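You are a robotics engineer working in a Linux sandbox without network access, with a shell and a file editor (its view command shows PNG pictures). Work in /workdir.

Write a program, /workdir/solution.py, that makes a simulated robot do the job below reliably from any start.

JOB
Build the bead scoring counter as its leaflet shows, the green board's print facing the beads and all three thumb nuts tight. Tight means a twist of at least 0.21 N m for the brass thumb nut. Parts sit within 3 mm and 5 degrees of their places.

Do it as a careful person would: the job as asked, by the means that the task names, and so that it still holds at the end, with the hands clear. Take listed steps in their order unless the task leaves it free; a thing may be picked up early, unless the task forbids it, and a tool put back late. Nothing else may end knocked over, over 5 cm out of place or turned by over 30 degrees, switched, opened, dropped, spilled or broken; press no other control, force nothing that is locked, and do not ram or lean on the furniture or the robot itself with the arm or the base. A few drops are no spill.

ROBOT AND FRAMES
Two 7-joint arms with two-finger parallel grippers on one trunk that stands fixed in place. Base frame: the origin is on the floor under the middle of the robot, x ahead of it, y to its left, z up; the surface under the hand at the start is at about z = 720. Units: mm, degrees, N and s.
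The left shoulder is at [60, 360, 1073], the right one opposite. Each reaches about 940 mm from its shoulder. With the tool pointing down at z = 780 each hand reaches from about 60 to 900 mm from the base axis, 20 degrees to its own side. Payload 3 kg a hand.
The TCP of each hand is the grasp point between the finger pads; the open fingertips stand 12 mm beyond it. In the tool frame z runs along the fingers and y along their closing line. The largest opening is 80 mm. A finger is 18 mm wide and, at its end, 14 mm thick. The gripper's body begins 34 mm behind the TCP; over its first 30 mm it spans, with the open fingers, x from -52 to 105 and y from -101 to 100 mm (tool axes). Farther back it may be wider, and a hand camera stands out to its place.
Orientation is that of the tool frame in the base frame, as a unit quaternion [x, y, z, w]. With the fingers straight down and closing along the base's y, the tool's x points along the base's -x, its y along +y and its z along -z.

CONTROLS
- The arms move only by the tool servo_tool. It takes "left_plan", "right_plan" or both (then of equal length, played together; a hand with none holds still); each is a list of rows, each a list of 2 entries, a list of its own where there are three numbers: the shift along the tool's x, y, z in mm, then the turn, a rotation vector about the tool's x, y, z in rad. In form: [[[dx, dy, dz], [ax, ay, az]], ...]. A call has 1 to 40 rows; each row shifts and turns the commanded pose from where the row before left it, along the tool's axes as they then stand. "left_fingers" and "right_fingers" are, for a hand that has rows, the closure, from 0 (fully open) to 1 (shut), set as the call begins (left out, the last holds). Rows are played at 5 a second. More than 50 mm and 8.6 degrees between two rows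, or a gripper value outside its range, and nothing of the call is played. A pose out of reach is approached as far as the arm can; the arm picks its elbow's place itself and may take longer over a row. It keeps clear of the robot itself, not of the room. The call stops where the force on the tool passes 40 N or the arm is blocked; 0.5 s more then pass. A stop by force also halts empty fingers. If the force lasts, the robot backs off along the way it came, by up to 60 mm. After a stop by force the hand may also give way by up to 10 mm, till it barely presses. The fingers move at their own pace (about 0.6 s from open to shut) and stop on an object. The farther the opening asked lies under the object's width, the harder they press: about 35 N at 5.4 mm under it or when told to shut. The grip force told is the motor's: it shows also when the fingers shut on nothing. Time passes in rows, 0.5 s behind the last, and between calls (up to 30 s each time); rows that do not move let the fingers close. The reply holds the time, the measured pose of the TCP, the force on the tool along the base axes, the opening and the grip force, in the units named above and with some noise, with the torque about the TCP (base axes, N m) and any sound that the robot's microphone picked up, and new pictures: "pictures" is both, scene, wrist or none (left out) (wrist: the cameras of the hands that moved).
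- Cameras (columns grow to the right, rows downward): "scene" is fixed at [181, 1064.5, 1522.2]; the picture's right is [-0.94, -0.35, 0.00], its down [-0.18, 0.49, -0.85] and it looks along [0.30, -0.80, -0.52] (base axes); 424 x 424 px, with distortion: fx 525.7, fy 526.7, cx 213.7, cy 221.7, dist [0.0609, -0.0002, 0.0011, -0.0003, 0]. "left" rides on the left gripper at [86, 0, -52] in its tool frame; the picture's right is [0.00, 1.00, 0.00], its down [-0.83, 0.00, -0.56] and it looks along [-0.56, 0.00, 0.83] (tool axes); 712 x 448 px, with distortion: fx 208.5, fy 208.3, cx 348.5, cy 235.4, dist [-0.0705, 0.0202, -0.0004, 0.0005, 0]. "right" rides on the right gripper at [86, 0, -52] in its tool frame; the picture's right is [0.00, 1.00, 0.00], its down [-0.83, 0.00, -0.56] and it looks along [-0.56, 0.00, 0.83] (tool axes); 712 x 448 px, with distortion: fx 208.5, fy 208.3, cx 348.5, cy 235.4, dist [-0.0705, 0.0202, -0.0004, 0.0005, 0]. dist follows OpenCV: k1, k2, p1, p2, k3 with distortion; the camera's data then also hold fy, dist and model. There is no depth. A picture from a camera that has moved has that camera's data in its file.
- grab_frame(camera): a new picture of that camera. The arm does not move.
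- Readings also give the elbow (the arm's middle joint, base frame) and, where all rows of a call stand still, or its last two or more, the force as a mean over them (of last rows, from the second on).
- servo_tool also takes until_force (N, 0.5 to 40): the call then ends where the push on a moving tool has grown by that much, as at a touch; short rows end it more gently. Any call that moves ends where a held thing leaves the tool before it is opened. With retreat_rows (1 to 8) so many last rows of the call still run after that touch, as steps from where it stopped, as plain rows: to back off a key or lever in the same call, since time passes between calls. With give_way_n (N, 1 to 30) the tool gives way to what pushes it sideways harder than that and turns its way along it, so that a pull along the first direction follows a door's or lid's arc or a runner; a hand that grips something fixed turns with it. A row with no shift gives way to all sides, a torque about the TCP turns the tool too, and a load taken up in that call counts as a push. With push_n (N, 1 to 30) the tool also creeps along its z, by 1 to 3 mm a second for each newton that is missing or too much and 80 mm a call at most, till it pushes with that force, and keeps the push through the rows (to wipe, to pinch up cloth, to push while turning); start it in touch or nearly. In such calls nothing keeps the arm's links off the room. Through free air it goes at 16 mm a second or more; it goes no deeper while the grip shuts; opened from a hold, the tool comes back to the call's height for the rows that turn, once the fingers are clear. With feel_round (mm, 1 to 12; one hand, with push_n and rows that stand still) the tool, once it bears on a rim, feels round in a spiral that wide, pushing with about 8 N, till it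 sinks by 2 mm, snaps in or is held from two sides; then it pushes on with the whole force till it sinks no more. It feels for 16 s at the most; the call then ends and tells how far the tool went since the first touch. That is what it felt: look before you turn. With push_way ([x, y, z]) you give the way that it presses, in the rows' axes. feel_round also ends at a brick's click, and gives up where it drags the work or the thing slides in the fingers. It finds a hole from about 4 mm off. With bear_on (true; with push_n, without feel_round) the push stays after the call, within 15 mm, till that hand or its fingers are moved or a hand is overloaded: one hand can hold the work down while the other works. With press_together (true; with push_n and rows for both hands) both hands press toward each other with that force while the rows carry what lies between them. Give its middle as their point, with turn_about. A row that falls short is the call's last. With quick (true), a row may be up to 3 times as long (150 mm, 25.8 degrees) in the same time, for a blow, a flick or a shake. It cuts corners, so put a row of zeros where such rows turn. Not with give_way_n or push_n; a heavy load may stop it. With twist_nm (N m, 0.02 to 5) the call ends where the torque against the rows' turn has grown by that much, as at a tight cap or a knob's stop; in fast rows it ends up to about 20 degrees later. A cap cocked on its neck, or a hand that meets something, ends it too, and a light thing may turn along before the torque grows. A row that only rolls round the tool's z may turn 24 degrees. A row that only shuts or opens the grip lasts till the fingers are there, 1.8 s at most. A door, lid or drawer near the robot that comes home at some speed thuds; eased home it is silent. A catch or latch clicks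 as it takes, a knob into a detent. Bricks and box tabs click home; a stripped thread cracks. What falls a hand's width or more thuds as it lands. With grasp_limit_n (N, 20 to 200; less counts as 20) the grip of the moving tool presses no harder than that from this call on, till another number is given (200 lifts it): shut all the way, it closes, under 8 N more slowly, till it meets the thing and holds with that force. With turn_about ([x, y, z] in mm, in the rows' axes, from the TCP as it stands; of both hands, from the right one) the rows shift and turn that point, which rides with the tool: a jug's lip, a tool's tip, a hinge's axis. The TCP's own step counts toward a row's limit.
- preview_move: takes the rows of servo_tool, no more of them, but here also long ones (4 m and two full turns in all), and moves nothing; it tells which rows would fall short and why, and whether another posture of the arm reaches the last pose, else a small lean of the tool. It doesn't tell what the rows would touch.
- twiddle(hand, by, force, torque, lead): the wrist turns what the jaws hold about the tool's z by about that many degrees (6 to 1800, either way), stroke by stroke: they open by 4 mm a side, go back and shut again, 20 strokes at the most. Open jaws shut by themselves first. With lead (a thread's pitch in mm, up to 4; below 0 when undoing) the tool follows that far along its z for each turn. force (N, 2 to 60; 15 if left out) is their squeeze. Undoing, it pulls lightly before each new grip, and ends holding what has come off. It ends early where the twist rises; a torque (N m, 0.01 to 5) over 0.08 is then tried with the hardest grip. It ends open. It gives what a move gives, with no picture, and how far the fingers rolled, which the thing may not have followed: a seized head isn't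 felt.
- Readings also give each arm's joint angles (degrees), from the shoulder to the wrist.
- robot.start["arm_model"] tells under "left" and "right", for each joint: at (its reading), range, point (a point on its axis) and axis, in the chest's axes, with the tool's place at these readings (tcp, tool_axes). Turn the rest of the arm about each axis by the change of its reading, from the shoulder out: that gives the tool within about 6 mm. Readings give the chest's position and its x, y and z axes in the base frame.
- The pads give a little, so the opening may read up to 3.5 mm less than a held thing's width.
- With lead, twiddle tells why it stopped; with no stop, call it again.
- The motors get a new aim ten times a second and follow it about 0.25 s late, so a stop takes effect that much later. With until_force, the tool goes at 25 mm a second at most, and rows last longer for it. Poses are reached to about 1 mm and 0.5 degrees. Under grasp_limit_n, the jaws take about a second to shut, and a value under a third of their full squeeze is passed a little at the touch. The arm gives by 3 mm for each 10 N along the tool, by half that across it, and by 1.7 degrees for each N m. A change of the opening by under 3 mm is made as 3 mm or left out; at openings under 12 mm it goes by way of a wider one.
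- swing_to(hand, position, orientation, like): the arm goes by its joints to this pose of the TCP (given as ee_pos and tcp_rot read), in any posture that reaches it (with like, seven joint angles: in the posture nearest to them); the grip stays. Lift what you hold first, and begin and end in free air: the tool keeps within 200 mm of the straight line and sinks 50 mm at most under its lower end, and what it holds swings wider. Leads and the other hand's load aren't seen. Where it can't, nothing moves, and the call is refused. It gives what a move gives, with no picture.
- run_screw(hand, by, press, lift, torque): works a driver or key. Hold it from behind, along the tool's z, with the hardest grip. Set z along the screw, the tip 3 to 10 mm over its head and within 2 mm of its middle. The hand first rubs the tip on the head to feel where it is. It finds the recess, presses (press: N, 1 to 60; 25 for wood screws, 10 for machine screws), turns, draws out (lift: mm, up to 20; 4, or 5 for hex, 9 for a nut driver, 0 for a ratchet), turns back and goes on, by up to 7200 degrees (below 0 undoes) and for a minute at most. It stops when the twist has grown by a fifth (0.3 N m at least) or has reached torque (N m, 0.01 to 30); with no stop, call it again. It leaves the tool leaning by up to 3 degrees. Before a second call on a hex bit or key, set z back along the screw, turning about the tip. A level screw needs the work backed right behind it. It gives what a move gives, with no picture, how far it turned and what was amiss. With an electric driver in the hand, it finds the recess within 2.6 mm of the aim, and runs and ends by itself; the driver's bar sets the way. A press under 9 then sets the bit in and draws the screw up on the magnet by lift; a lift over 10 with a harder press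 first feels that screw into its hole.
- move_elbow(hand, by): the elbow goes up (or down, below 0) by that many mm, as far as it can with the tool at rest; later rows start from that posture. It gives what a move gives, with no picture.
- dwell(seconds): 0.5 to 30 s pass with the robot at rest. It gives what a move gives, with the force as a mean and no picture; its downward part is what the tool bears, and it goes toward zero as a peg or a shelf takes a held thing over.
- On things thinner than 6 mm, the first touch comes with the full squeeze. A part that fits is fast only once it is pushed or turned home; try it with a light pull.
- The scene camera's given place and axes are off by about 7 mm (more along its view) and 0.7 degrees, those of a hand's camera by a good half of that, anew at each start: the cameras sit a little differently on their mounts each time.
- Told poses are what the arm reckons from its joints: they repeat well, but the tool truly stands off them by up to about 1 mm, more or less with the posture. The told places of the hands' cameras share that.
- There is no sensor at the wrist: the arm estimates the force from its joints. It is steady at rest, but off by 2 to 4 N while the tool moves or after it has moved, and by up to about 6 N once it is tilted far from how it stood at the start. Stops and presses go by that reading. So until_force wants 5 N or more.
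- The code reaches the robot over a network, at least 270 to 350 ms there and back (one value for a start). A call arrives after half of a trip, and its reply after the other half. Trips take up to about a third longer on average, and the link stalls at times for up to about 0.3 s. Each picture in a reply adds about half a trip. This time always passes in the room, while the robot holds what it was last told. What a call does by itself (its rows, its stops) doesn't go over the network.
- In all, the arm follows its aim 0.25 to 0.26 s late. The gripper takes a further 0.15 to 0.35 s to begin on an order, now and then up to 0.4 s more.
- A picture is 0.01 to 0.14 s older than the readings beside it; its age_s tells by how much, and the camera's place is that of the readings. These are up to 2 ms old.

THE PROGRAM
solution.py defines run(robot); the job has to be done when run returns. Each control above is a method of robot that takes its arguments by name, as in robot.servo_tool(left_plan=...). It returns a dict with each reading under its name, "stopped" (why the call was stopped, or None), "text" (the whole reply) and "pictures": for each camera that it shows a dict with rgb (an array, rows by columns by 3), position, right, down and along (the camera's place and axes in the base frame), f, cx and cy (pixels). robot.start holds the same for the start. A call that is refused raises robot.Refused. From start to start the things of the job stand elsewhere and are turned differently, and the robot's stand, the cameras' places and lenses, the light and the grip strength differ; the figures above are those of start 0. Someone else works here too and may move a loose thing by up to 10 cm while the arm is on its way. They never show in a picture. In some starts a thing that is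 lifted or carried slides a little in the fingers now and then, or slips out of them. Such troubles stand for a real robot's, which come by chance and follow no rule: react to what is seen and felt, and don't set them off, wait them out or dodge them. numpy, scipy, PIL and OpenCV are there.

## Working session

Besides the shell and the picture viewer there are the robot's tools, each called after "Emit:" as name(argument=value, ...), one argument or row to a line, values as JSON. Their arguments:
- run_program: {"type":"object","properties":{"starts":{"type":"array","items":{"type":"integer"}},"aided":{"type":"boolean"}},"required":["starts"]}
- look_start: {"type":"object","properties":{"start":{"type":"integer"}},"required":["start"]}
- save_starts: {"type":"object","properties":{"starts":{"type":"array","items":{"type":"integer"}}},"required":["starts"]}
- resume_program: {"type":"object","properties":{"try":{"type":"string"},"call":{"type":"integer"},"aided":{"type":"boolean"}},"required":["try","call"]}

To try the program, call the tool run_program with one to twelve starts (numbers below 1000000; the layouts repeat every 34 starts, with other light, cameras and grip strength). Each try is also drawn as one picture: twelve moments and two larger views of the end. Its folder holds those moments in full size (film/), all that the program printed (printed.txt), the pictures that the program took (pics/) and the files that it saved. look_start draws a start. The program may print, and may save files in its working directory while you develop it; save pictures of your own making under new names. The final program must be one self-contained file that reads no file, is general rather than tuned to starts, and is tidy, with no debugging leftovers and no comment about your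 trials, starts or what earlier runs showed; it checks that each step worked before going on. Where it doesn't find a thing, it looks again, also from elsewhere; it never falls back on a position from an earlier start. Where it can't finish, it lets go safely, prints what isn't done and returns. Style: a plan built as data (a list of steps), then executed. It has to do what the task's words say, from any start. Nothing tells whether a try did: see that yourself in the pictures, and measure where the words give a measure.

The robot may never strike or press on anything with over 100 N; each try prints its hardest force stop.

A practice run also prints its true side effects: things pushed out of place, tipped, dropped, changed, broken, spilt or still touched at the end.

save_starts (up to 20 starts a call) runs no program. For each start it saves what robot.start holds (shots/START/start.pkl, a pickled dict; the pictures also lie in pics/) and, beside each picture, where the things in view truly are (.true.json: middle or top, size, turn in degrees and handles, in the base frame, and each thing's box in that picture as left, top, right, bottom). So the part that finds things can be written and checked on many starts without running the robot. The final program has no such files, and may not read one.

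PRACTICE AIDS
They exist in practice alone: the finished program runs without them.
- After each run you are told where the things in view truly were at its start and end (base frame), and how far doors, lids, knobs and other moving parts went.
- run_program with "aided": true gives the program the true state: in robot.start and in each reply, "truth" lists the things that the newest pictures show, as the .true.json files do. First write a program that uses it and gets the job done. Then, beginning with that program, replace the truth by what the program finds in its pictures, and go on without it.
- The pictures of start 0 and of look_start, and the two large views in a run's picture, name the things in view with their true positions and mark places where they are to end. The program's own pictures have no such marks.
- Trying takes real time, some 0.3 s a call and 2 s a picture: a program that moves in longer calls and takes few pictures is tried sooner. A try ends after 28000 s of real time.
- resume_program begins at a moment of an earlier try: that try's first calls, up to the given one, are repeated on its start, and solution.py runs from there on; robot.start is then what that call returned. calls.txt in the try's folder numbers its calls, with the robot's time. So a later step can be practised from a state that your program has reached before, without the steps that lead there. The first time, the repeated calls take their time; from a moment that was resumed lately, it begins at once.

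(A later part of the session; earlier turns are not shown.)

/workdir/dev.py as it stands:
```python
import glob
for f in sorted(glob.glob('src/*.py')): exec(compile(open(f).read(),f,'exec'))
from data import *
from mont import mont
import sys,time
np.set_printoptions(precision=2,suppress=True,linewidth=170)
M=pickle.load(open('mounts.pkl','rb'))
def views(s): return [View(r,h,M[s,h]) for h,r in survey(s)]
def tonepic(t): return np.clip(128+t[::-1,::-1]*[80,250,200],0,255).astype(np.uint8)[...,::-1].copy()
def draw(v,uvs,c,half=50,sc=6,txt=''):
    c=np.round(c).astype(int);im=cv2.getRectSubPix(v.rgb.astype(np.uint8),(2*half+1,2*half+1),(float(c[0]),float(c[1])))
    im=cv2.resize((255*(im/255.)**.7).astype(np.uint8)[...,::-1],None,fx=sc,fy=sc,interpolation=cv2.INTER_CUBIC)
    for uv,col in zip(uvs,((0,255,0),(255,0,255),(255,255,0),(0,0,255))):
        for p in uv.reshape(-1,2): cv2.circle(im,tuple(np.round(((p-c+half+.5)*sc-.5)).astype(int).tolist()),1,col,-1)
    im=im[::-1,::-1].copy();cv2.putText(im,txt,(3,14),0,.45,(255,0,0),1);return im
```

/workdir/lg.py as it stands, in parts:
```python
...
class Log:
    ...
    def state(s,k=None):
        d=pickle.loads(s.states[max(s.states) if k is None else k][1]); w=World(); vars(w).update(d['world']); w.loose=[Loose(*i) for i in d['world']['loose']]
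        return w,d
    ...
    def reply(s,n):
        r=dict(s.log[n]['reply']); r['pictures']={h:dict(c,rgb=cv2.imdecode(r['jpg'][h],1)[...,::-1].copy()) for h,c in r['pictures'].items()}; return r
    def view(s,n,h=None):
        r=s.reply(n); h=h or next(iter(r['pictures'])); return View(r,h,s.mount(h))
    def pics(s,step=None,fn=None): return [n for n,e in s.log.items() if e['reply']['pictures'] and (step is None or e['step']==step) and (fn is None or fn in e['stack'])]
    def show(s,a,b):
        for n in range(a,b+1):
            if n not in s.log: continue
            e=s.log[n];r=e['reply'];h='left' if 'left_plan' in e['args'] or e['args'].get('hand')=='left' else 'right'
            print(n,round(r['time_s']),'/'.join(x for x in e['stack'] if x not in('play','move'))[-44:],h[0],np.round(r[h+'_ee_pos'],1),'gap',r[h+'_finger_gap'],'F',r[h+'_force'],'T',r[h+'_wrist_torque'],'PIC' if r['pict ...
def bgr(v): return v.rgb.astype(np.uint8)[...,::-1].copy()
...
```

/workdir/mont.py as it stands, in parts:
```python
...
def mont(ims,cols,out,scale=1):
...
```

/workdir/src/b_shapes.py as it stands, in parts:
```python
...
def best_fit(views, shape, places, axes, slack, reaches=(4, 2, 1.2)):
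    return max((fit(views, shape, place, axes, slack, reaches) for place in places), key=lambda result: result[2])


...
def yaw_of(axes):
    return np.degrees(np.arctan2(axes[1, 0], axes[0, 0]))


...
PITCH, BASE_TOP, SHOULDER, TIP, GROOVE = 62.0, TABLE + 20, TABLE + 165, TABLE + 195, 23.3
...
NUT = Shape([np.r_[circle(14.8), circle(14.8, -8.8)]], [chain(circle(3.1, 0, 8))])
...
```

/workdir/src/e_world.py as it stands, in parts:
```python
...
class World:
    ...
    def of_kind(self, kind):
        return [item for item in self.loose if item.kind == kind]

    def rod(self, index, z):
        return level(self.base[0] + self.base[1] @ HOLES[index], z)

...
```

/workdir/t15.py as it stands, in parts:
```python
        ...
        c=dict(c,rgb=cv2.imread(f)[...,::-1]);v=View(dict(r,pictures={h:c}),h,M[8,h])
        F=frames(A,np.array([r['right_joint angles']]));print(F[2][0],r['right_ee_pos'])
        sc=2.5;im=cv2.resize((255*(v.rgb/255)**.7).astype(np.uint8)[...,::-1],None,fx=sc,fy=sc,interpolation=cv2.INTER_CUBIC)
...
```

```bash
cd /workdir && python - <<'E'
from lg import *
L=Log('019_start27');L.show(29,38);print()
for n in (31,32,33,34,35): print(L.log[n]['reply']['right_joint angles'],L.log[n]['reply']['text'][:200].replace('\n',' '))
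L.show(50,66);L.show(80,86)
L=Log('019_start16');print([ (n,e['stack'][:3]) for n,e in L.log.items() if e['reply']['stopped'] and 'other arm' in e['reply']['stopped']])
L.show(182,218)
E
```

```text
29 112 place_board/seat_board/ease_in r [668.8 -19.2 886.9] gap 3.2 F [-1.3, -0.5, 9.3] T [-0.21, -0.14, -0.04]  
30 113 place_board/view l [448.4 152.9 935.2] gap 79.9 F [-1.9, -1.5, -1.1] T [0.11, -0.17, 0.18] PIC 
31 115 place_board/release r [668.5 -19.2 886.9] gap 20.3 F [-0.2, 0.5, 1.1] T [-0.19, -0.15, -0.03]  
32 118 place_board r [668.4 -18.4 979.7] gap 20.3 F [-1.2, -0.2, 1.3] T [-0.19, -0.29, -0.05]  
33 119 recover/withdraw r [668.3 -18.3 979.3] gap 20.3 F [-1.4, -0.3, 1.5] T [-0.19, -0.31, -0.04]  
34 120 recover/withdraw r [668.3 -18.3 979.3] gap 26.3 F [-1.5, -0.2, 1.4] T [-0.19, -0.32, -0.05]  
35 122 recover/withdraw r [668.3 -18.3 979.3] gap 26.3 F [-1.3, -0.2, 1.5] T [-0.2, -0.31, -0.05]  
36 123 recover/withdraw r [668.2 -18.6 985.5] gap 26.3 F [0.3, 0.4, 1.5] T [-0.15, -0.17, -0.06]  
37 124 recover/withdraw/lift_elbow r [668.8 -18.1 985.6] gap 26.3 F [-0.2, -0.7, -0.1] T [-0.05, -0.18, -0.07]  
38 126 recover/withdraw l [448.5 152.9 935.1] gap 79.9 F [-1.5, -1.7, -1.5] T [0.1, -0.1, 0.24]  

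[14.2, 38.6, 18.2, 92.7, -16.5, 49.4, -50.9] time_s: 115.3 left_ee_pos: [448.5, 152.8, 935.1] left_tcp_rot: [0.297, 0.949, -0.03, 0.099] left_force: [-2.8, -1.4, -1.6] left_mean force: [-2.73, -1.46, -1.69] left_wrist_torque: [0.07, -0.27, 0.2] 
[13.1, 31.6, 20.2, 89.9, -13.6, 59.0, -52.8] time_s: 117.6 left_ee_pos: [448.6, 152.9, 935.1] left_tcp_rot: [0.297, 0.949, -0.03, 0.099] left_force: [-3.0, -1.4, -1.9] left_wrist_torque: [0.12, -0.29, 0.22] left_finger_gap: 79.9 left_gripper_for
[13.1, 31.6, 20.2, 89.9, -13.6, 59.0, -52.7] time_s: 119.0 left_ee_pos: [448.5, 152.9, 935.1] left_tcp_rot: [0.297, 0.949, -0.03, 0.099] left_force: [-3.0, -1.4, -1.9] left_mean force: [-2.98, -1.33, -1.89] left_wrist_torque: [0.12, -0.29, 0.22]
[13.1, 31.6, 20.2, 89.9, -13.6, 59.0, -52.7] time_s: 120.5 left_ee_pos: [448.5, 152.8, 935.1] left_tcp_rot: [0.297, 0.949, -0.03, 0.099] left_force: [-2.9, -1.3, -1.9] left_mean force: [-2.96, -1.34, -1.89] left_wrist_torque: [0.12, -0.28, 0.22]
[13.1, 31.6, 20.1, 89.9, -13.6, 59.0, -52.7] time_s: 121.6 left_ee_pos: [448.5, 152.8, 935.1] left_tcp_rot: [0.297, 0.949, -0.03, 0.099] left_force: [-2.9, -1.3, -1.8] left_mean force: [-2.97, -1.34, -1.89] left_wrist_torque: [0.11, -0.28, 0.22]
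50 162 place_board/take_board/look_round/use/park r [ 430.8 -430.  1020. ] gap 79.6 F [0.5, 0.3, 2.0] T [-0.23, -0.08, -0.01]  
51 165 rd/take_board/look_round/use/park/lift_elbow r [ 430.1 -430.1 1020.2] gap 79.6 F [-1.5, 0.8, 0.7] T [-0.12, -0.33, 0.13]  
52 167 place_board/take_board/look_round/view l [ 499.6  219.1 1020. ] gap 79.9 F [-4.2, 0.6, -2.0] T [-0.28, -0.22, 0.04] PIC 
53 170 place_board/take_board/look_round/view l [ 729.8  219.  1000.2] gap 79.9 F [-2.4, -0.3, -2.6] T [-0.1, -0.14, -0.04] PIC 
54 173 place_board/take_board/look_round/view l [689.5  99.8 990.2] gap 79.9 F [-0.8, -1.4, -1.6] T [0.14, -0.01, -0.08] PIC 
55 178 place_board/take_board/look_round/view l [689.8  99.8 990.3] gap 79.9 F [-1.9, -1.7, 0.8] T [0.15, -0.17, 0.15] PIC 
56 182 place_board/take_board/look_round/view l [689.9  99.6 990.2] gap 79.9 F [-1.9, 0.6, -2.2] T [-0.08, -0.14, -0.03] PIC 
57 186 place_board/take_board/look_round/view l [599.5  -0.8 985.3] gap 79.9 F [-2.0, -0.9, -1.1] T [0.04, -0.12, 0.14] PIC 
58 189 place_board/take_board/look_round/view l [ 539.7   29.8 1000.6] gap 79.9 F [-2.7, 0.2, -0.9] T [-0.06, -0.18, -0.03] PIC 
59 192 place_board/take_board/view l [514.4  13.4 985.2] gap 79.9 F [-2.3, 0.0, 0.3] T [0.0, -0.14, 0.11] PIC 
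60 197 place_board/take_board l [666.9  43.2 934.1] gap 25.7 F [-3.4, 0.4, -0.7] T [-0.07, -0.34, 0.08]  
61 200 place_board/take_board/descend l [665.6  43.5 884.3] gap 25.7 F [-2.1, -1.7, 1.2] T [0.18, -0.28, 0.05]  
62 202 place_board/take_board/grip l [666.2  43.8 884.7] gap 3.6 F [-0.7, 0.9, -0.2] T [-0.04, -0.62, 0.19]  
63 204 place_board/take_board l [666.7  43.3 909.8] gap 3.2 F [-2.2, -0.4, -2.5] T [0.08, -0.18, -0.03]  
64 210 place_board l [682.5  43.9 914.5] gap 3.2 F [-0.8, 0.7, -1.8] T [-0.1, -0.12, 0.07]  
65 215 place_board/front_view/view r [ 447.6 -127.1  935.2] gap 79.6 F [0.6, 1.6, 2.9] T [-0.26, -0.05, -0.02] PIC 
66 218 place_board/seat_board l [681.8  46.1 919.6] gap 3.2 F [0.6, -1.3, -1.9] T [0.2, 0.04, -0.01]  
80 252 place_board/view r [ 447.5 -127.2  935.3] gap 79.6 F [-0.6, -0.6, 0.7] T [-0.07, -0.22, 0.09] PIC 
81 254 place_board/release l [667.7  43.9 899.7] gap 20.3 F [-0.7, -0.9, 0.2] T [0.08, -0.02, 0.07]  
82 257 place_board l [667.5  44.9 984.8] gap 20.3 F [-3.2, -1.2, -0.6] T [0.03, -0.23, 0.06]  
83 258 place_board/view r [ 447.5 -127.2  935.3] gap 79.6 F [-0.1, -0.8, 0.7] T [-0.06, -0.16, 0.09] PIC 
84 261 place_board/park r [ 429.  -428.9 1020.3] gap 79.6 F [-1.8, 1.6, 0.4] T [-0.21, -0.25, 0.09]  
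85 264 place_bar/take_bar/use/park l [ 430.7  431.6 1017.7] gap 20.3 F [-0.1, -1.6, -0.7] T [0.18, 0.07, 0.06]  
86 269 place_bar/take_bar/view r [ 702.3 -217.8  985.1] gap 73.6 F [-0.9, 0.0, -0.8] T [-0.02, -0.39, 0.11] PIC 
[(182, ['place_nut', 'fetch', 'pick'])]
182 510 place_nut/fetch/pick/view l [ 403.4 -239.   984.7] gap 44.1 F [-1.4, -1.0, -0.6] T [0.07, -0.31, 0.15] PIC stopped in row 10 (right hand): the force on the t
183 511 recover/withdraw l [ 405.1 -238.1  985.4] gap 44.1 F [-1.5, 0.3, 0.8] T [0.0, -0.19, 0.05]  
184 512 recover/withdraw l [ 405.1 -238.1  985.4] gap 44.1 F [-1.5, 0.2, 0.9] T [0.02, -0.18, 0.05]  
185 513 recover/withdraw l [ 405.1 -238.1  985.4] gap 44.1 F [-1.5, 0.3, 0.9] T [-0.01, -0.19, 0.06]  
186 514 recover/withdraw l [ 405.1 -238.1  985.4] gap 44.1 F [-1.5, 0.3, 0.8] T [0.0, -0.17, 0.07]  
187 516 recover/withdraw r [ 428.2 -437.4 1019.9] gap 80.1 F [0.8, -0.3, 0.0] T [-0.11, 0.06, 0.08]  
188 517 recover/withdraw r [ 428.2 -437.4 1019.9] gap 80.1 F [0.8, -0.4, -0.3] T [-0.1, 0.06, 0.08]  
189 518 recover/withdraw r [ 428.2 -437.4 1019.9] gap 80.1 F [0.9, -0.4, -0.1] T [-0.1, 0.07, 0.09]  
190 519 recover/withdraw r [ 428.2 -437.4 1019.9] gap 80.1 F [0.8, -0.5, -0.1] T [-0.09, 0.04, 0.09]  
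191 521 place_nut/fetch/pick/view l [ 390.9 -257.5  985.6] gap 44.1 F [-3.9, 3.2, 2.6] T [-0.44, -0.26, -0.16] PIC 
192 522 recover/withdraw l [ 390.7 -257.   985.1] gap 44.1 F [-1.4, -0.5, 0.2] T [0.06, -0.06, 0.04]  
193 523 recover/withdraw l [ 390.7 -257.   985.1] gap 44.1 F [-1.5, -0.6, 0.2] T [0.06, -0.07, 0.05]  
194 524 recover/withdraw l [ 390.7 -257.   985.1] gap 44.1 F [-1.5, -0.5, 0.2] T [0.06, -0.06, 0.04]  
195 525 recover/withdraw l [ 390.7 -257.   985.1] gap 44.1 F [-1.5, -0.6, 0.2] T [0.08, -0.07, 0.05]  
196 527 recover/withdraw r [ 428.7 -438.  1020.3] gap 80.1 F [0.9, 3.0, 0.9] T [-0.33, -0.1, -0.17]  
197 528 recover/withdraw r [ 428.7 -438.  1020.3] gap 80.1 F [1.0, 3.2, 0.8] T [-0.36, -0.09, -0.16]  
198 529 recover/withdraw r [ 428.7 -438.  1020.3] gap 80.1 F [0.9, 2.8, 0.8] T [-0.32, -0.1, -0.17]  
199 530 recover/withdraw r [ 428.7 -438.  1020.3] gap 80.1 F [1.0, 3.0, 1.0] T [-0.34, -0.09, -0.17]  
200 531 place_nut/fetch/pick/view l [ 390.7 -257.   985.1] gap 44.1 F [-1.4, -0.5, 0.3] T [0.06, -0.05, 0.04] PIC 
201 533 recover/withdraw l [ 390.7 -257.   985.1] gap 44.1 F [-1.4, -0.5, 0.4] T [0.06, -0.04, 0.03]  
202 534 recover/withdraw l [ 390.7 -257.   985.1] gap 44.1 F [-1.4, -0.5, 0.3] T [0.06, -0.04, 0.03]  
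203 535 recover/withdraw l [ 390.7 -257.   985.1] gap 44.1 F [-1.4, -0.5, 0.3] T [0.06, -0.05, 0.05]  
204 536 recover/withdraw l [ 390.7 -257.   985.1] gap 44.1 F [-1.4, -0.5, 0.3] T [0.06, -0.05, 0.04]  
205 538 recover/withdraw r [ 428.7 -438.  1020.3] gap 80.1 F [0.8, 3.3, 0.9] T [-0.37, -0.11, -0.16]  
206 539 recover/withdraw r [ 428.7 -438.  1020.3] gap 80.1 F [0.8, 3.0, 1.0] T [-0.34, -0.12, -0.17]  
207 540 recover/withdraw r [ 428.7 -438.  1020.3] gap 80.1 F [0.9, 3.1, 0.8] T [-0.36, -0.1, -0.16]  
208 541 recover/withdraw r [ 428.7 -438.  1020.3] gap 80.1 F [1.1, 2.9, 1.3] T [-0.34, -0.08, -0.17]  
209 542 place_nut/fetch/pick/view l [ 390.7 -257.   985.1] gap 44.1 F [-1.4, -0.5, 0.3] T [0.07, -0.05, 0.04] PIC 
210 544 give_up/withdraw l [ 390.7 -257.   985.1] gap 44.1 F [-1.4, -0.4, 0.3] T [0.05, -0.05, 0.05]  
211 545 give_up/withdraw l [ 390.7 -257.   985.1] gap 44.1 F [-1.3, -0.5, 0.4] T [0.05, -0.04, 0.05]  
212 546 give_up/withdraw l [ 390.7 -257.   985.1] gap 44.1 F [-1.4, -0.4, 0.4] T [0.04, -0.06, 0.05]  
213 547 give_up/withdraw l [ 390.7 -257.   985.1] gap 44.1 F [-1.3, -0.4, 0.4] T [0.05, -0.04, 0.05]  
214 548 give_up/park l [ 390.7 -257.   985.1] gap 44.1 F [-1.3, -0.4, 0.4] T [0.06, -0.05, 0.05]  
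215 549 give_up/withdraw r [ 428.7 -438.  1020.3] gap 80.1 F [0.8, 2.9, 1.0] T [-0.33, -0.11, -0.17]  
216 550 give_up/withdraw r [ 428.7 -438.  1020.3] gap 80.1 F [0.8, 3.3, 0.8] T [-0.37, -0.11, -0.17]  
217 551 give_up/withdraw r [ 428.7 -438.  1020.3] gap 80.1 F [0.6, 3.0, 1.0] T [-0.35, -0.12, -0.16]  
218 552 give_up/withdraw r [ 428.7 -438.  1020.3] gap 80.1 F [0.7, 2.9, 1.0] T [-0.34, -0.13, -0.17]  
```

```bash
cd /workdir && python - <<'E'
from lg import *
L=Log('019_start27');print(L.log[32]['reply']['text'][-700:])
L=Log('019_start16');print(L.log[191]['reply']['text'][-500:])
ims=[]
for s in (16,19,3):
    L=Log(f'019_start{s}')
    w,_=L.state(18);print(s,[(i.place[:2].round()) for i in w.of_kind('nut')],len(w.loose),w.bar[0],yaw_of(w.bar[1]))
    for n,e in L.log.items():
        if n+1 in L.log and L.log[n+1]['stack'][0]=='recover' and e['stack'][0]!='recover' and e['reply']['pictures']:
            v=L.view(n);print(s,n,e['stack'],v.tcp.round());im=bgr(v)[::-1,::-1].copy();cv2.putText(im,f'{s} {n}',(5,20),0,.7,(0,255,0),2);ims.append(im)
ims=ims[:1]+ims[5:]
mont(ims,3,'v/a.png',.75)
E
```

```text
949, -0.03, 0.099]
left_force: [-3.0, -1.4, -1.9]
left_wrist_torque: [0.12, -0.29, 0.22]
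left_finger_gap: 79.9
left_gripper_force: 0.0
left_joint angles: [23.2, -8.6, 5.2, 155.7, 5.6, 21.2, -11.3]
left_elbow: [88.1, 340.0, 1398.1]
right_ee_pos: [668.4, -18.4, 979.7]
right_tcp_rot: [-0.707, 0.707, -0.014, 0.013]
right_force: [-1.2, -0.2, 1.3]
right_wrist_torque: [-0.19, -0.29, -0.05]
right_finger_gap: 20.3
right_gripper_force: 0.0
right_joint angles: [13.1, 31.6, 20.2, 89.9, -13.6, 59.0, -52.8]
right_elbow: [278.9, -280.0, 1301.9]
right joints allow a turn about the tool's z of: [180.0, -170.0]
chest position: [0.0, -0.0, 1073.0]
chest axes: [[1.0, 0.0, 0.0], [0.0, 1.0, 0.0], [0.0, 0.0, 1.0]]
28.1, -437.8, 1020.2]
right_tcp_rot: [-0.002, 1.0, 0.011, 0.003]
right_force: [3.6, -0.1, -1.9]
right_wrist_torque: [-0.29, 0.02, -0.38]
right_finger_gap: 80.1
right_gripper_force: 0.0
right_joint angles: [-7.9, -26.7, -4.4, 153.6, -1.0, 53.0, -11.5]
right_elbow: [-9.1, -356.9, 1392.0]
left joints allow a turn about the tool's z of: [80.0, -50.0]
chest position: [-0.2, -0.2, 1073.0]
chest axes: [[1.0, 0.0, 0.0001], [0.0, 1.0, 0.0001], [-0.0001, -0.0001, 1.0]]
stops so far: 1, the hardest at 50 N
16 [array([ 620., -279.]), array([ 459., -258.]), array([480., -87.])] 18 [ 714.06 -275.73  734.  ] -4.7092250718532265
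16 96 ['place_nut', 'fetch', 'pick', 'view', 'move', 'play'] [ 458. -257.  789.]
16 182 ['place_nut', 'fetch', 'pick', 'view', 'move', 'play'] [ 403. -239.  985.]
16 191 ['place_nut', 'fetch', 'pick', 'view', 'move', 'play'] [ 391. -258.  986.]
16 200 ['place_nut', 'fetch', 'pick', 'view', 'move', 'play'] [ 391. -257.  985.]
19 [array([ 552., -428.]), array([ 767., -123.]), array([ 730., -184.])] 18 [ 684.05 -352.75  734.  ] 12.877443835404176
19 99 ['place_nut', 'fetch', 'bring_into_open', 'pick', 'view', 'move', 'play'] [ 730. -184.  792.]
19 168 ['place_nut', 'fetch', 'bring_into_open', 'pick', 'view', 'move', 'play'] [ 730. -184.  791.]
19 196 ['place_nut', 'fetch', 'bring_into_open', 'pick', 'view', 'move', 'play'] [ 729. -185.  791.]
19 224 ['place_nut', 'fetch', 'bring_into_open', 'pick', 'view', 'move', 'play'] [ 731. -184.  792.]
3 [array([ 514., -286.]), array([ 464., -116.]), array([526., -37.])] 18 [ 629.76 -313.93  734.  ] -8.723541566476797
3 37 ['place_bar', 'take_bar', 'view', 'move', 'play'] [ 630. -314.  804.]
3 60 ['place_bar', 'take_bar', 'look_round', 'view', 'move', 'play'] [ 540.   30. 1000.]
```

View /workdir/v/a.png

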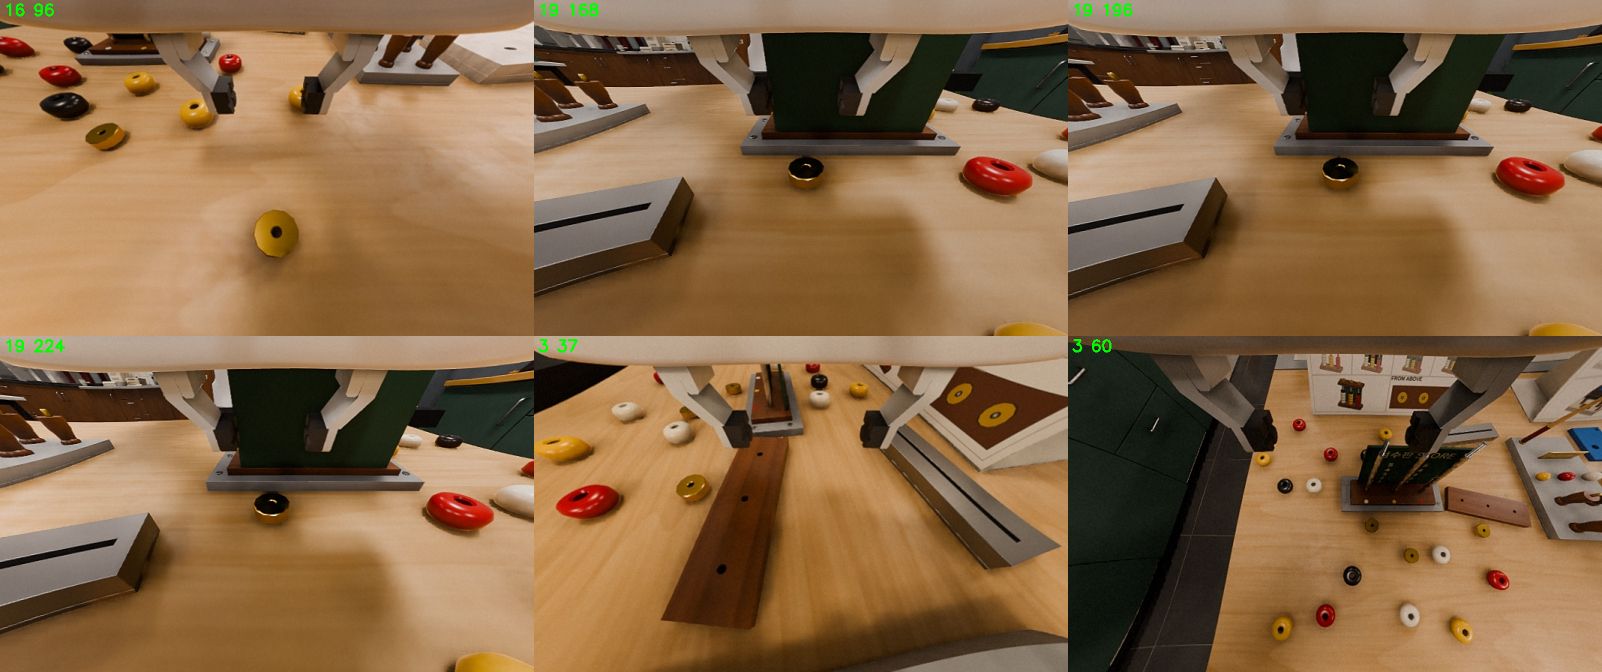

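```bash
cd /workdir && cat > t22.py <<'E'
from lg import *
P=[]
for s in sys.argv[2:]:
    L=Log(f'{sys.argv[1]}_start{s}')
    for k in range(20,23):
        out=[];prev=None;tot=0
        for n,e in L.log.items():
            if e['step']!=k: continue
            r=e['reply'];h='left' if 'left_plan' in e['args'] or e['args'].get('hand')=='left' else 'right';st=e['stack'];j=r[h+'_joint angles'][6];T=r[h+'_wrist_torque'][2];g=r[h+'_finger_gap']
            if 'holds_fast' in st: out.append(f'{g-28:.1f}');P.append((g,T))
            elif 'screw' in st: out.append(f"[{abs(j-prev):.0f}{'S' if r['stopped'] else ''} {gp-28:.1f}>{g-28:.1f}]");tot+=abs(j-prev);z=r[h+'_ee_pos'][2];gf=r[h+'_gripper_force']
            prev=j;gp=g
        if out:
            n=L.pics(k)[-1];v=L.view(n);w,_=L.state(k)
            top,_,share=best_fit([v],NUT,[w.rod(k-20,TIP+z) for z in (-2,1,4)],np.eye(3),[1.5,1.5,1.5,0,0,0])
            print(s,k,h[0],round(tot),z,gf,(top-w.rod(k-20,0)).round(1),round(share,2),' '.join(out))
P=np.array(P)
for a in np.arange(28,29.5,.2): m=(P[:,0]>=a-1e-6)&(P[:,0]<a+.2-1e-6);print(round(a,1),m.sum(),P[m,1].mean().round(2),end=' | ')
E
python t22.py 019 2 7 12 16 19 27 30
```

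```text
2 20 r 1878 913.9 32.6 [  0.5  -0.2 913. ] 0.5 [62 0.0>0.0] [264 1.0>1.0] [262 0.7>0.0] 0.3 0.3 0.3 0.3 [220 0.3>0.3] [262 0.3>0.3] [262 0.7>0.3] 0.7 0.7 0.7 0.7 [222 0.7>0.3] 0.0 0.0 0.0 0.0 [221 0.0>0.0] [103S 0.3>0.3] 1.4 1.0 0.3
2 21 r 1973 913.5 30.4 [  0.   -0.3 912.6] 0.57 [66 1.0>1.0] [266 1.7>1.7] [263 1.0>1.0] [263 1.4>1.4] [263 1.0>1.0] [263 0.3>0.3] [263 0.3>0.3] [262 0.7>0.3] 0.7 0.7 0.7 0.7 [63S 0.7>0.7] 1.4 0.7 0.3 1.0
2 22 r 2000 913.0 32.2 [  0.    0.1 912.9] 0.63 [72 0.0>0.0] [268 1.0>1.0] [267 1.0>1.0] [267 0.7>0.3] 0.3 0.3 0.3 0.3 [226 0.3>0.3] [267 0.3>0.3] [267 0.3>0.3] [267 0.3>0.3] [98S 0.0>0.7] 1.0 0.7 0.3 1.4
7 20 r 2058 913.6 27.3 [  0.8  -0.2 912.9] 0.51 [69 1.4>1.4] [275 0.5>0.5] [271 0.2>0.2] [272 0.2>0.2] [272 0.2>0.2] [271 0.2>0.2] [272 0.2>0.2] [271 0.2>0.2] [86S 0.2>0.5] 1.4 1.1 0.2
7 21 r 1983 913.4 26.8 [ -0.    0.  913.1] 0.66 [71 0.8>0.8] [270 1.4>1.4] [266 0.5>0.2] [266 0.2>0.2] [267 0.5>0.2] [266 0.5>0.2] [266 0.8>0.2] 0.5 0.5 0.5 0.5 [224 0.5>0.2] [88S 0.2>1.1] 1.4 0.8 0.8 1.4 0.8
12 20 r 1972 913.7 32.2 [  0.4  -0.5 913.2] 0.46 [60 1.1>1.1] [265 1.7>1.7] [262 1.1>1.1] [263 1.1>1.1] [262 1.1>1.1] [262 0.2>0.2] [262 0.8>0.2] 0.2 0.2 0.2 0.2 [221 0.2>0.2] [115S 0.2>0.2] 1.1 1.1 0.2 1.1
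12 21 r 1971 913.0 32.6 [  0.5   0.2 912.9] 0.37 [69 0.2>-0.1] [266 2.0>2.0] [263 0.8>0.2] 0.2 0.2 0.2 0.2 [223 0.2>0.2] [264 0.2>0.2] [264 0.2>0.2] [264 0.2>0.2] [264 0.2>0.2] [95S 0.2>0.5] 1.1 0.8 0.5 1.1 0.8
12 22 r 2192 913.2 35.0 [  0.4   0.7 913. ] 0.4 [69 0.8>0.8] [269 1.1>1.1] [264 1.1>1.1] [264 1.1>1.1] [265 1.1>1.1] [265 1.1>0.8] [265 0.2>0.2] [266 0.2>0.2] [266 0.2>1.1] 0.5 1.4 0.8 0.5
16 20 r 2046 913.9 34.1 [  0.3   0.5 913.2] 0.62 [72 0.0>0.0] [270 2.1>2.1] [267 1.0>1.0] [267 1.0>1.0] [266 1.0>0.7] [266 0.3>0.3] [268 0.3>0.3] [267 0.3>0.3] [103S 0.3>0.7] 1.0 0.7 0.3 1.4
16 21 r 1982 914.1 29.6 [  0.2   0.2 913.1] 0.57 [71 0.0>0.0] [268 1.7>1.7] [264 1.0>0.7] [264 0.3>0.0] [264 0.3>0.3] [264 0.7>0.3] 0.7 0.7 0.7 0.7 [222 0.7>0.7] [264 0.7>0.7] [101S 1.0>0.3] 0.0 0.3 1.0 1.0 0.0
19 20 r 2032 913.9 33.0 [  0.3   0.  912.6] 0.65 [74 0.9>0.9] [268 1.6>1.6] [263 0.2>0.2] [264 0.2>0.2] [263 0.9>0.6] [264 1.2>1.2] [263 1.2>1.2] [264 1.2>1.2] [107S 1.2>0.2] 0.2 1.2 1.2 0.2 1.2
19 21 r 2053 913.1 32.9 [ -0.1  -0.4 912.8] 0.51 [86 0.9>0.9] [272 1.9>1.9] [268 1.2>1.2] [268 1.2>1.2] [268 1.2>1.2] [268 1.2>1.2] [268 1.2>1.2] [268 1.2>1.2] [86S 0.9>0.2] 0.9 1.2 0.2 0.9
27 20 r 2036 913.1 25.2 [  1.1  -0.2 912.8] 0.61 [65 0.6>0.6] [268 1.3>1.3] [265 0.3>0.3] [264 0.3>0.3] [265 0.6>0.4] [265 1.0>1.0] [265 1.3>1.2] [265 1.3>1.3] [114S 1.3>0.3] 0.3 1.2 1.2 0.3 1.3
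27 21 r 2044 914.0 28.9 [  0.8   0.3 912.3] 0.59 [68 0.1>0.1] [266 1.5>1.3] [263 1.0>1.0] [263 0.6>0.3] [262 0.6>0.4] [262 1.2>1.2] [262 1.3>1.3] [263 1.3>1.3] [136S 1.2>1.2] 1.3 0.6 1.0 1.3 0.6
27 22 r 2203 913.6 29.1 [ -0.5  -0.2 912.8] 0.55 [72 0.6>0.6] [266 1.0>0.8] [263 0.1>0.1] [263 0.4>0.3] [262 1.0>0.8] [263 1.2>1.2] [263 1.3>1.3] [263 1.3>1.3] [262 1.2>1.3] [26S 1.3>1.3] 1.3 0.3 1.2 1.3 0.3
30 20 r 2017 912.8 27.7 [  1.    1.5 920.2] 0.39 [69 1.1>1.1] [266 0.8>0.5] [264 0.5>0.2] [264 0.5>0.2] [263 0.8>0.8] [262 1.4>1.4] [261 1.4>1.4] [262 1.4>1.4] [106S 0.5>0.2] 0.8 1.4 0.5
30 21 r 2026 913.6 32.4 [ -1.2  -0.3 914.7] 0.52 [70 1.1>1.1] [266 0.2>0.2] [263 0.8>0.5] [262 1.1>1.1] [263 1.4>1.4] [263 1.4>1.4] [263 1.1>1.1] [262 0.2>0.2] [114S 0.2>1.1] 1.4 0.5 0.5 1.4
30 22 r 2022 913.3 32.4 [  0.1  -0.1 913.2] 0.48 [75 -0.1>-0.1] [267 2.0>2.0] [264 1.1>1.1] [263 0.5>0.2] [265 0.5>0.2] [265 0.5>0.2] [265 0.5>0.2] [264 0.5>0.2] [94S 0.5>1.1] 0.2 0.2 0.8 1.4
28.0 6 0.0 | 28.2 32 0.06 | 28.4 10 0.17 | 28.6 17 -0.04 | 28.8 10 0.18 | 29.0 13 0.17 | 29.2 12 0.32 | 29.4 12 0.15 | 
```

```bash
cd /workdir && cat > t27.py <<'E'
from lg import *
R=[];Fr=[]
for s in sys.argv[2:]:
    L=Log(f'{sys.argv[1]}_start{s}')
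    for k in range(20,23):
        E=[e for e in L.log.values() if e['step']==k and ('tighten_nut' in e['stack'])]
        if not E: continue
        h='left' if 'left_plan' in E[-1]['args'] else 'right'
        T=lambda e:e['reply'][h+'_wrist_torque'][2];g=lambda e:e['reply'][h+'_finger_gap'];J=lambda e:e['reply'][h+'_joint angles'][6]
        base=np.mean([T(e) for e in E if ('grip' in e['stack'] or 'release' in e['stack'] or e['stack'][2]=='roll')])
        free=np.mean([T(e) for e in E if 'screw' in e['stack'] and not e['reply']['stopped']])
        last=[]
        for e in E[::-1]:
            if 'holds_fast' in e['stack']: last.insert(0,e)
            elif last: break
        print(s,k,round(base,2),round(free,2),E[5]['reply'][h+'_gripper_force'],[(round(g(e)-28,1),round(T(e)-base,2)) for e in last], round(max(T(e) for e in last)-base,2))
        R+=[T(e)-base for e in last]
print(np.mean(R),np.percentile(R,[25,50,75,90]))
E
python t27.py 019 2 7 12 16 19 27 30 | sed 's/np.float64//g'
```

```text
2 20 -0.07 -0.05 0.1 [(1.4, (0.34)), (1.0, (0.19)), (0.3, (0.38))] 0.38
2 21 -0.03 -0.04 0.0 [(1.4, (0.22)), (0.7, (-0.04)), (0.3, (0.31)), (1.0, (0.23))] 0.31
2 22 -0.06 -0.07 0.1 [(1.0, (0.24)), (0.7, (-0.02)), (0.3, (0.36)), (1.4, (0.18))] 0.36
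7 20 -0.06 -0.08 0.1 [(1.4, (0.12)), (1.1, (0.03)), (0.2, (0.33))] 0.33
7 21 -0.03 -0.08 0.1 [(1.4, (0.04)), (0.8, (-0.0)), (0.8, (0.49)), (1.4, (0.16)), (0.8, (-0.07))] 0.49
12 20 -0.16 -0.19 0.0 [(1.1, (0.37)), (1.1, (0.08)), (0.2, (0.08)), (1.1, (0.33))] 0.37
12 21 -0.17 -0.13 0.1 [(1.1, (0.35)), (0.8, (-0.04)), (0.5, (0.51)), (1.1, (0.17)), (0.8, (0.13))] 0.51
12 22 -0.15 -0.12 0.0 [(0.5, (0.49)), (1.4, (0.2)), (0.8, (0.18)), (0.5, (0.36))] 0.49
16 20 0.01 -0.0 0.1 [(1.0, (0.28)), (0.7, (0.14)), (0.3, (0.51)), (1.4, (0.23))] 0.51
16 21 -0.0 0.01 0.0 [(0.0, (0.24)), (0.3, (0.37)), (1.0, (0.35)), (1.0, (0.1)), (0.0, (0.01))] 0.37
19 20 -0.02 0.01 0.0 [(0.2, (0.49)), (1.2, (0.34)), (1.2, (0.14)), (0.2, (0.06)), (1.2, (0.47))] 0.49
19 21 0.02 -0.07 0.1 [(0.9, (0.43)), (1.2, (0.21)), (0.2, (-0.12)), (0.9, (0.33))] 0.43
27 20 0.1 0.12 0.1 [(0.3, (0.35)), (1.2, (0.23)), (1.2, (0.22)), (0.3, (0.48)), (1.3, (0.39))] 0.48
27 21 0.09 0.07 0.1 [(1.3, (0.17)), (0.6, (0.0)), (1.0, (0.46)), (1.3, (0.39)), (0.6, (-0.1))] 0.46
27 22 0.1 0.12 0.0 [(1.3, (0.06)), (0.3, (0.11)), (1.2, (0.33)), (1.3, (0.09)), (0.3, (-0.03))] 0.33
30 20 0.01 0.03 0.0 [(0.8, (0.47)), (1.4, (0.21)), (0.5, (0.05))] 0.47
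30 21 0.04 0.01 0.1 [(1.4, (0.2)), (0.5, (0.06)), (0.5, (0.33)), (1.4, (0.11))] 0.33
30 22 0.02 0.0 0.0 [(0.2, (0.1)), (0.2, (0.44)), (0.8, (0.37)), (1.4, (0.11))] 0.44
0.22294529727095516 [0.1  0.22 0.36 0.47]
```

```bash
cd /workdir && ls && wc -l src/*.py && cat src/f_hand.py
```

```text
ba0.py
cal.pkl
data.py
dev.py
devfoot.py
e1.py
e10.py
e11.py
e12.py
e13.py
e13b.py
e14.py
e2.py
e3.py
e4.py
e5.py
e6.py
e7.py
e8.py
e9.py
ed.py
fake.py
fk.py
found.pkl
geo.py
lg.py
m0r.npy
mk.sh
mkdev.py
mont.py
mounts.pkl
pics
pr.sh
probes.txt
runs
sh.py
shots
solution.py
src
src_018
start0
t1.py
t10.py
t11.py
t12.py
t13.py
t14.py
t15.py
t16.py
t17.py
t18.py
t19.py
t2.py
t20.py
t21.py
t22.py
t23.py
t24.py
t25.py
t26.py
t27.py
t3.py
t4.py
t5.py
t6.py
t7.py
t8.py
t9.py
v
xlib.py
  231 src/a_camera.py
   97 src/b_shapes.py
  209 src/c_find.py
  117 src/d_arm.py
   99 src/e_world.py
  219 src/f_hand.py
  145 src/g_plan.py
  493 src/h_job.py
   46 src/z_run.py
 1656 total


TRAVEL = TABLE + 265        # at this height of the TCP a hand clears everything on the table
DRIFT = 18                  # degrees that an upper arm may wander round its axis
STILL = [[0, 0, 0], [0, 0, 0]]
UP = np.array([0.0, 0.0, 1.0])


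class Trouble(Exception):
    """A step did not go as it should."""


@dataclass
class Grip:
    """For a kind of part: how far the fingers open round it, and between which widths they shut on it."""
    opening: float
    least: float
    most: float


GRIPS = {"nut": Grip(44, 27, 31), "bar": Grip(74, 55, 60.5), "board": Grip(26, 2, 6), "frame": Grip(30, 6, 11),
         **dict.fromkeys(("white", "yellow", "red", "black"), Grip(50, 32.5, 37))}


@dataclass
class Load:
    """A part in the fingers: its pose and the tool's at one moment, and the tool's where it was taken."""
    kind: str
    part: tuple
    tool: tuple
    origin: tuple


def carried(pose, before, after):
    """Where a pose goes when it rides along from one pose to another."""
    spin = after[1] @ before[1].T
    return after[0] + spin @ (pose[0] - before[0]), spin @ pose[1]


def eased(seat, corner, shift, tilt):
    """The pose of a part whose corner is shifted from its seat, and which is tilted about that corner."""
    axes = seat[1] @ turn(tilt, 1)
    return seat[0] + seat[1] @ np.add(corner, shift) - axes @ corner, axes


def degrees_between(axes, other):
    return np.degrees(Rotation.from_matrix(axes.T @ other).magnitude())


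def lean_and_yaw(tool):
    """A tool's orientation as a yaw followed by a lean (a rotation vector in degrees)."""
    axis = np.cross(UP, -tool[:, 2])
    lean = unit(axis + 1e-12) * np.degrees(np.arctan2(np.linalg.norm(axis), -tool[2, 2]))
    return lean, yaw_of(-turn(lean, -1) @ tool)


class Hand:
    """One arm with its gripper and its camera."""

    def __init__(self, robot, name):
        self.robot, self.name, self.arm = robot, name, Arm(robot.start, name)
        self.reply, self.mount = robot.start, np.zeros(6)
        self.aim = self.pose
        self.load = self.lost = None

    @property
    def pose(self):
        return tool_pose(self.reply, self.name)

    @property
    def gap(self):
        return self.reading("finger_gap")

    @property
    def part(self):
        """The pose of the part in the fingers."""
        return carried(self.load.part, self.load.tool, self.pose)

    @part.setter
    def part(self, pose):
        self.load.part, self.load.tool = pose, self.pose

    def pose_for(self, goal):
        """Where the tool stands when the part in the fingers is at the goal."""
        return carried(self.load.tool, self.load.part, goal)

    def reading(self, name):
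        return self.reply[f"{self.name}_{name}"]

    def play(self, rows, opening=None, look=False, **options):
        """Plays rows. Tells whether a touch or a twist that the options ask for has ended them."""
        if opening is not None:
            options[self.name + "_fingers"] = float(np.clip(1 - opening / 80, 0, 1))
        try:
            for first in range(0, len(rows), 40):
                options[self.name + "_plan"] = rows[first:first + 40]
                self.reply = self.robot.servo_tool(pictures="wrist" if look and first + 40 >= len(rows) else "none",
                                                   **options)
                if self.reply["stopped"]:
                    break
        except self.robot.Refused as refusal:
            self.aim = self.pose
            raise Trouble(refusal) from None
        (place, tool), (aim, aim_tool), stop = self.pose, self.aim, self.reply["stopped"] or ""
        short = np.linalg.norm(place - aim) > 4 or degrees_between(tool, aim_tool) > 3
        pull = 1 if stop or short else 0.15
        self.aim = (aim + pull * (place - aim),
                    Rotation.from_rotvec(pull * Rotation.from_matrix(tool @ aim_tool.T).as_rotvec()).as_matrix()
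                    @ aim_tool)
        if self.load and self.gap < 0.7 * GRIPS[self.load.kind].least:
            self.load, self.lost = None, self.load.kind
            raise Trouble("it has slipped out of the fingers")
        if "as much as was asked" in stop or ("twist_nm" in options and ("torque" in stop or "twist" in stop)):
            return True
        if stop or (short and "until_force" not in options):
            raise Trouble(stop or "the arm fell short")
        return False

    def move(self, *poses, step=30, angle=8.4, rest=0, **options):
        """Goes through the poses in rows of at most step (mm) and angle (degrees), then rests for some rows."""
        rows = []
        for place, tool in poses:
            start, axes = self.aim
            spin = Rotation.from_matrix(axes.T @ tool).as_rotvec()
            count = int(np.ceil(max(np.linalg.norm(place - start) / step, np.degrees(np.linalg.norm(spin)) / angle, 1)))
            for _ in range(count):
                rows.append([((place - start) @ axes / count).tolist(), (spin / count).tolist()])
                axes = axes @ Rotation.from_rotvec(spin / count).as_matrix()
            self.aim = np.array(place, float), tool
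        return self.play(rows + [STILL] * rest, **options)

    def view(self, *poses, **options):
        """Goes through the poses and takes a picture at the last."""
        self.move(*poses, rest=2, look=True, **options)
        return View(self.reply, self.name, self.mount)

    def route(self, place, tool, height=TRAVEL):
        """Poses that lead up, over and down to a pose, turning the way round that the wrist allows."""
        start, axes = self.aim
        height = max(height, place[2])
        ends = level(start, max(start[2], height)), level(place, height)
        (lean, yaw), (new_lean, new_yaw) = lean_and_yaw(axes), lean_and_yaw(tool)
        bearing = [np.degrees(np.arctan2(*(end - self.arm.points[0])[1::-1])) for end in ends]
        roll = self.arm.solve(ends[1][None], tool[None])[0][0, 6] - self.reading("joint angles")[6]
        expected = bearing[1] - bearing[0] + self.arm.side * roll
        swing = (new_yaw - yaw - expected + 180) % 360 - 180 + expected
        count = max(np.linalg.norm(ends[1] - ends[0]) / 45, np.hypot(swing, np.linalg.norm(new_lean - lean)) / 8, 1)
        over = [(ends[0] + k * (ends[1] - ends[0]), turn(lean + k * (new_lean - lean), 1) @ tool_axes(yaw + k * swing))
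                for k in np.linspace(0, 1, int(np.ceil(count)) + 1)]
        return over + [(place, tool)] * bool(place[2] < height)

    def rise(self, z=TRAVEL):
        """The pose straight above the hand."""
        return level(self.aim[0], max(z, self.aim[0][2])), self.aim[1]

    def descend(self, place, tool):
        self.move((place, tool), step=5, until_force=8)
        if self.pose[0][2] > place[2] + 2.5:
            raise Trouble("the hand has met something")

    def ease_in(self, seat, corner, stages):
        """Sets the part into a snug seat corner first. Each stage is a shift of that corner and a tilt about it."""
        for stage in stages:
            self.move(self.pose_for(eased(seat, corner, *stage)), step=1.5, angle=0.7, until_force=10)

    def roll_left(self, way):
        """How many degrees the wrist can still roll: clockwise from above for way 1, the other way for -1."""
        sign = -way * self.arm.side
        return sign * (self.arm.range[6, int(sign > 0)] - self.reading("joint angles")[6]) - 12

    def roll(self, degrees, sink=0.0, **options):
        count = int(abs(degrees) // 23) + 1
        poses = [(self.aim[0] - k * sink * UP, self.aim[1] @ frame(k * degrees)) for k in np.arange(1, count + 1) / count]
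        return self.move(*poses, angle=24, **options)

    def lift_elbow(self, slack=3):
        """Takes up the posture that the plans reckon with, where the upper arm is over slack degrees from it."""
        place, tool = self.aim
        angles = self.arm.solve(place[None], tool[None])[0][0]
        off = np.abs(angles - self.reading("joint angles"))
        if off[2] > slack or off[4] > 60:
            try:
                self.reply = self.robot.swing_to(hand=self.name, position=place.tolist(), like=angles.tolist(),
                                                 orientation=Rotation.from_matrix(tool).as_quat().tolist())
            except self.robot.Refused:
                self.reply = self.robot.move_elbow(hand=self.name, by=100)
            self.aim = self.pose

    def grip(self, kind, force=200):
        """Shuts the fingers, and lets go again if what they hold is not as wide as it should be."""
        self.move(rest=2, opening=0, grasp_limit_n=force)
        width = self.gap
        if not GRIPS[kind].least < width < GRIPS[kind].most:
            self.move(rest=1, opening=GRIPS[kind].opening)
            raise Trouble(f"the fingers shut to {width:.1f} mm")

    def carry(self, kind, part):
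        self.load = Load(kind, part, self.pose, self.pose)

    def release(self, opening):
        self.load = None
        self.move(rest=2, opening=opening)

    def withdraw(self):
        """Goes straight up, with open fingers unless they carry something."""
        with contextlib.suppress(Trouble):
            self.move(rest=3)
        if not self.load:
            self.move(rest=1, opening=max(self.gap + 10 * (self.reading("gripper_force") > 5), 26))
        self.move(self.rise(self.aim[0][2] + 30 * (self.aim[0][2] < TRAVEL - 30)), step=5)
        self.move(self.rise(), step=20)
        if not self.load:
            self.lift_elbow(DRIFT)

    def park(self):
        place = np.array([430, 430 * self.arm.side, TABLE + 300])
        if np.linalg.norm(self.aim[0] - place) > 20:
            self.move(*self.route(place, tool_axes()), step=48)
            self.lift_elbow(DRIFT)
```

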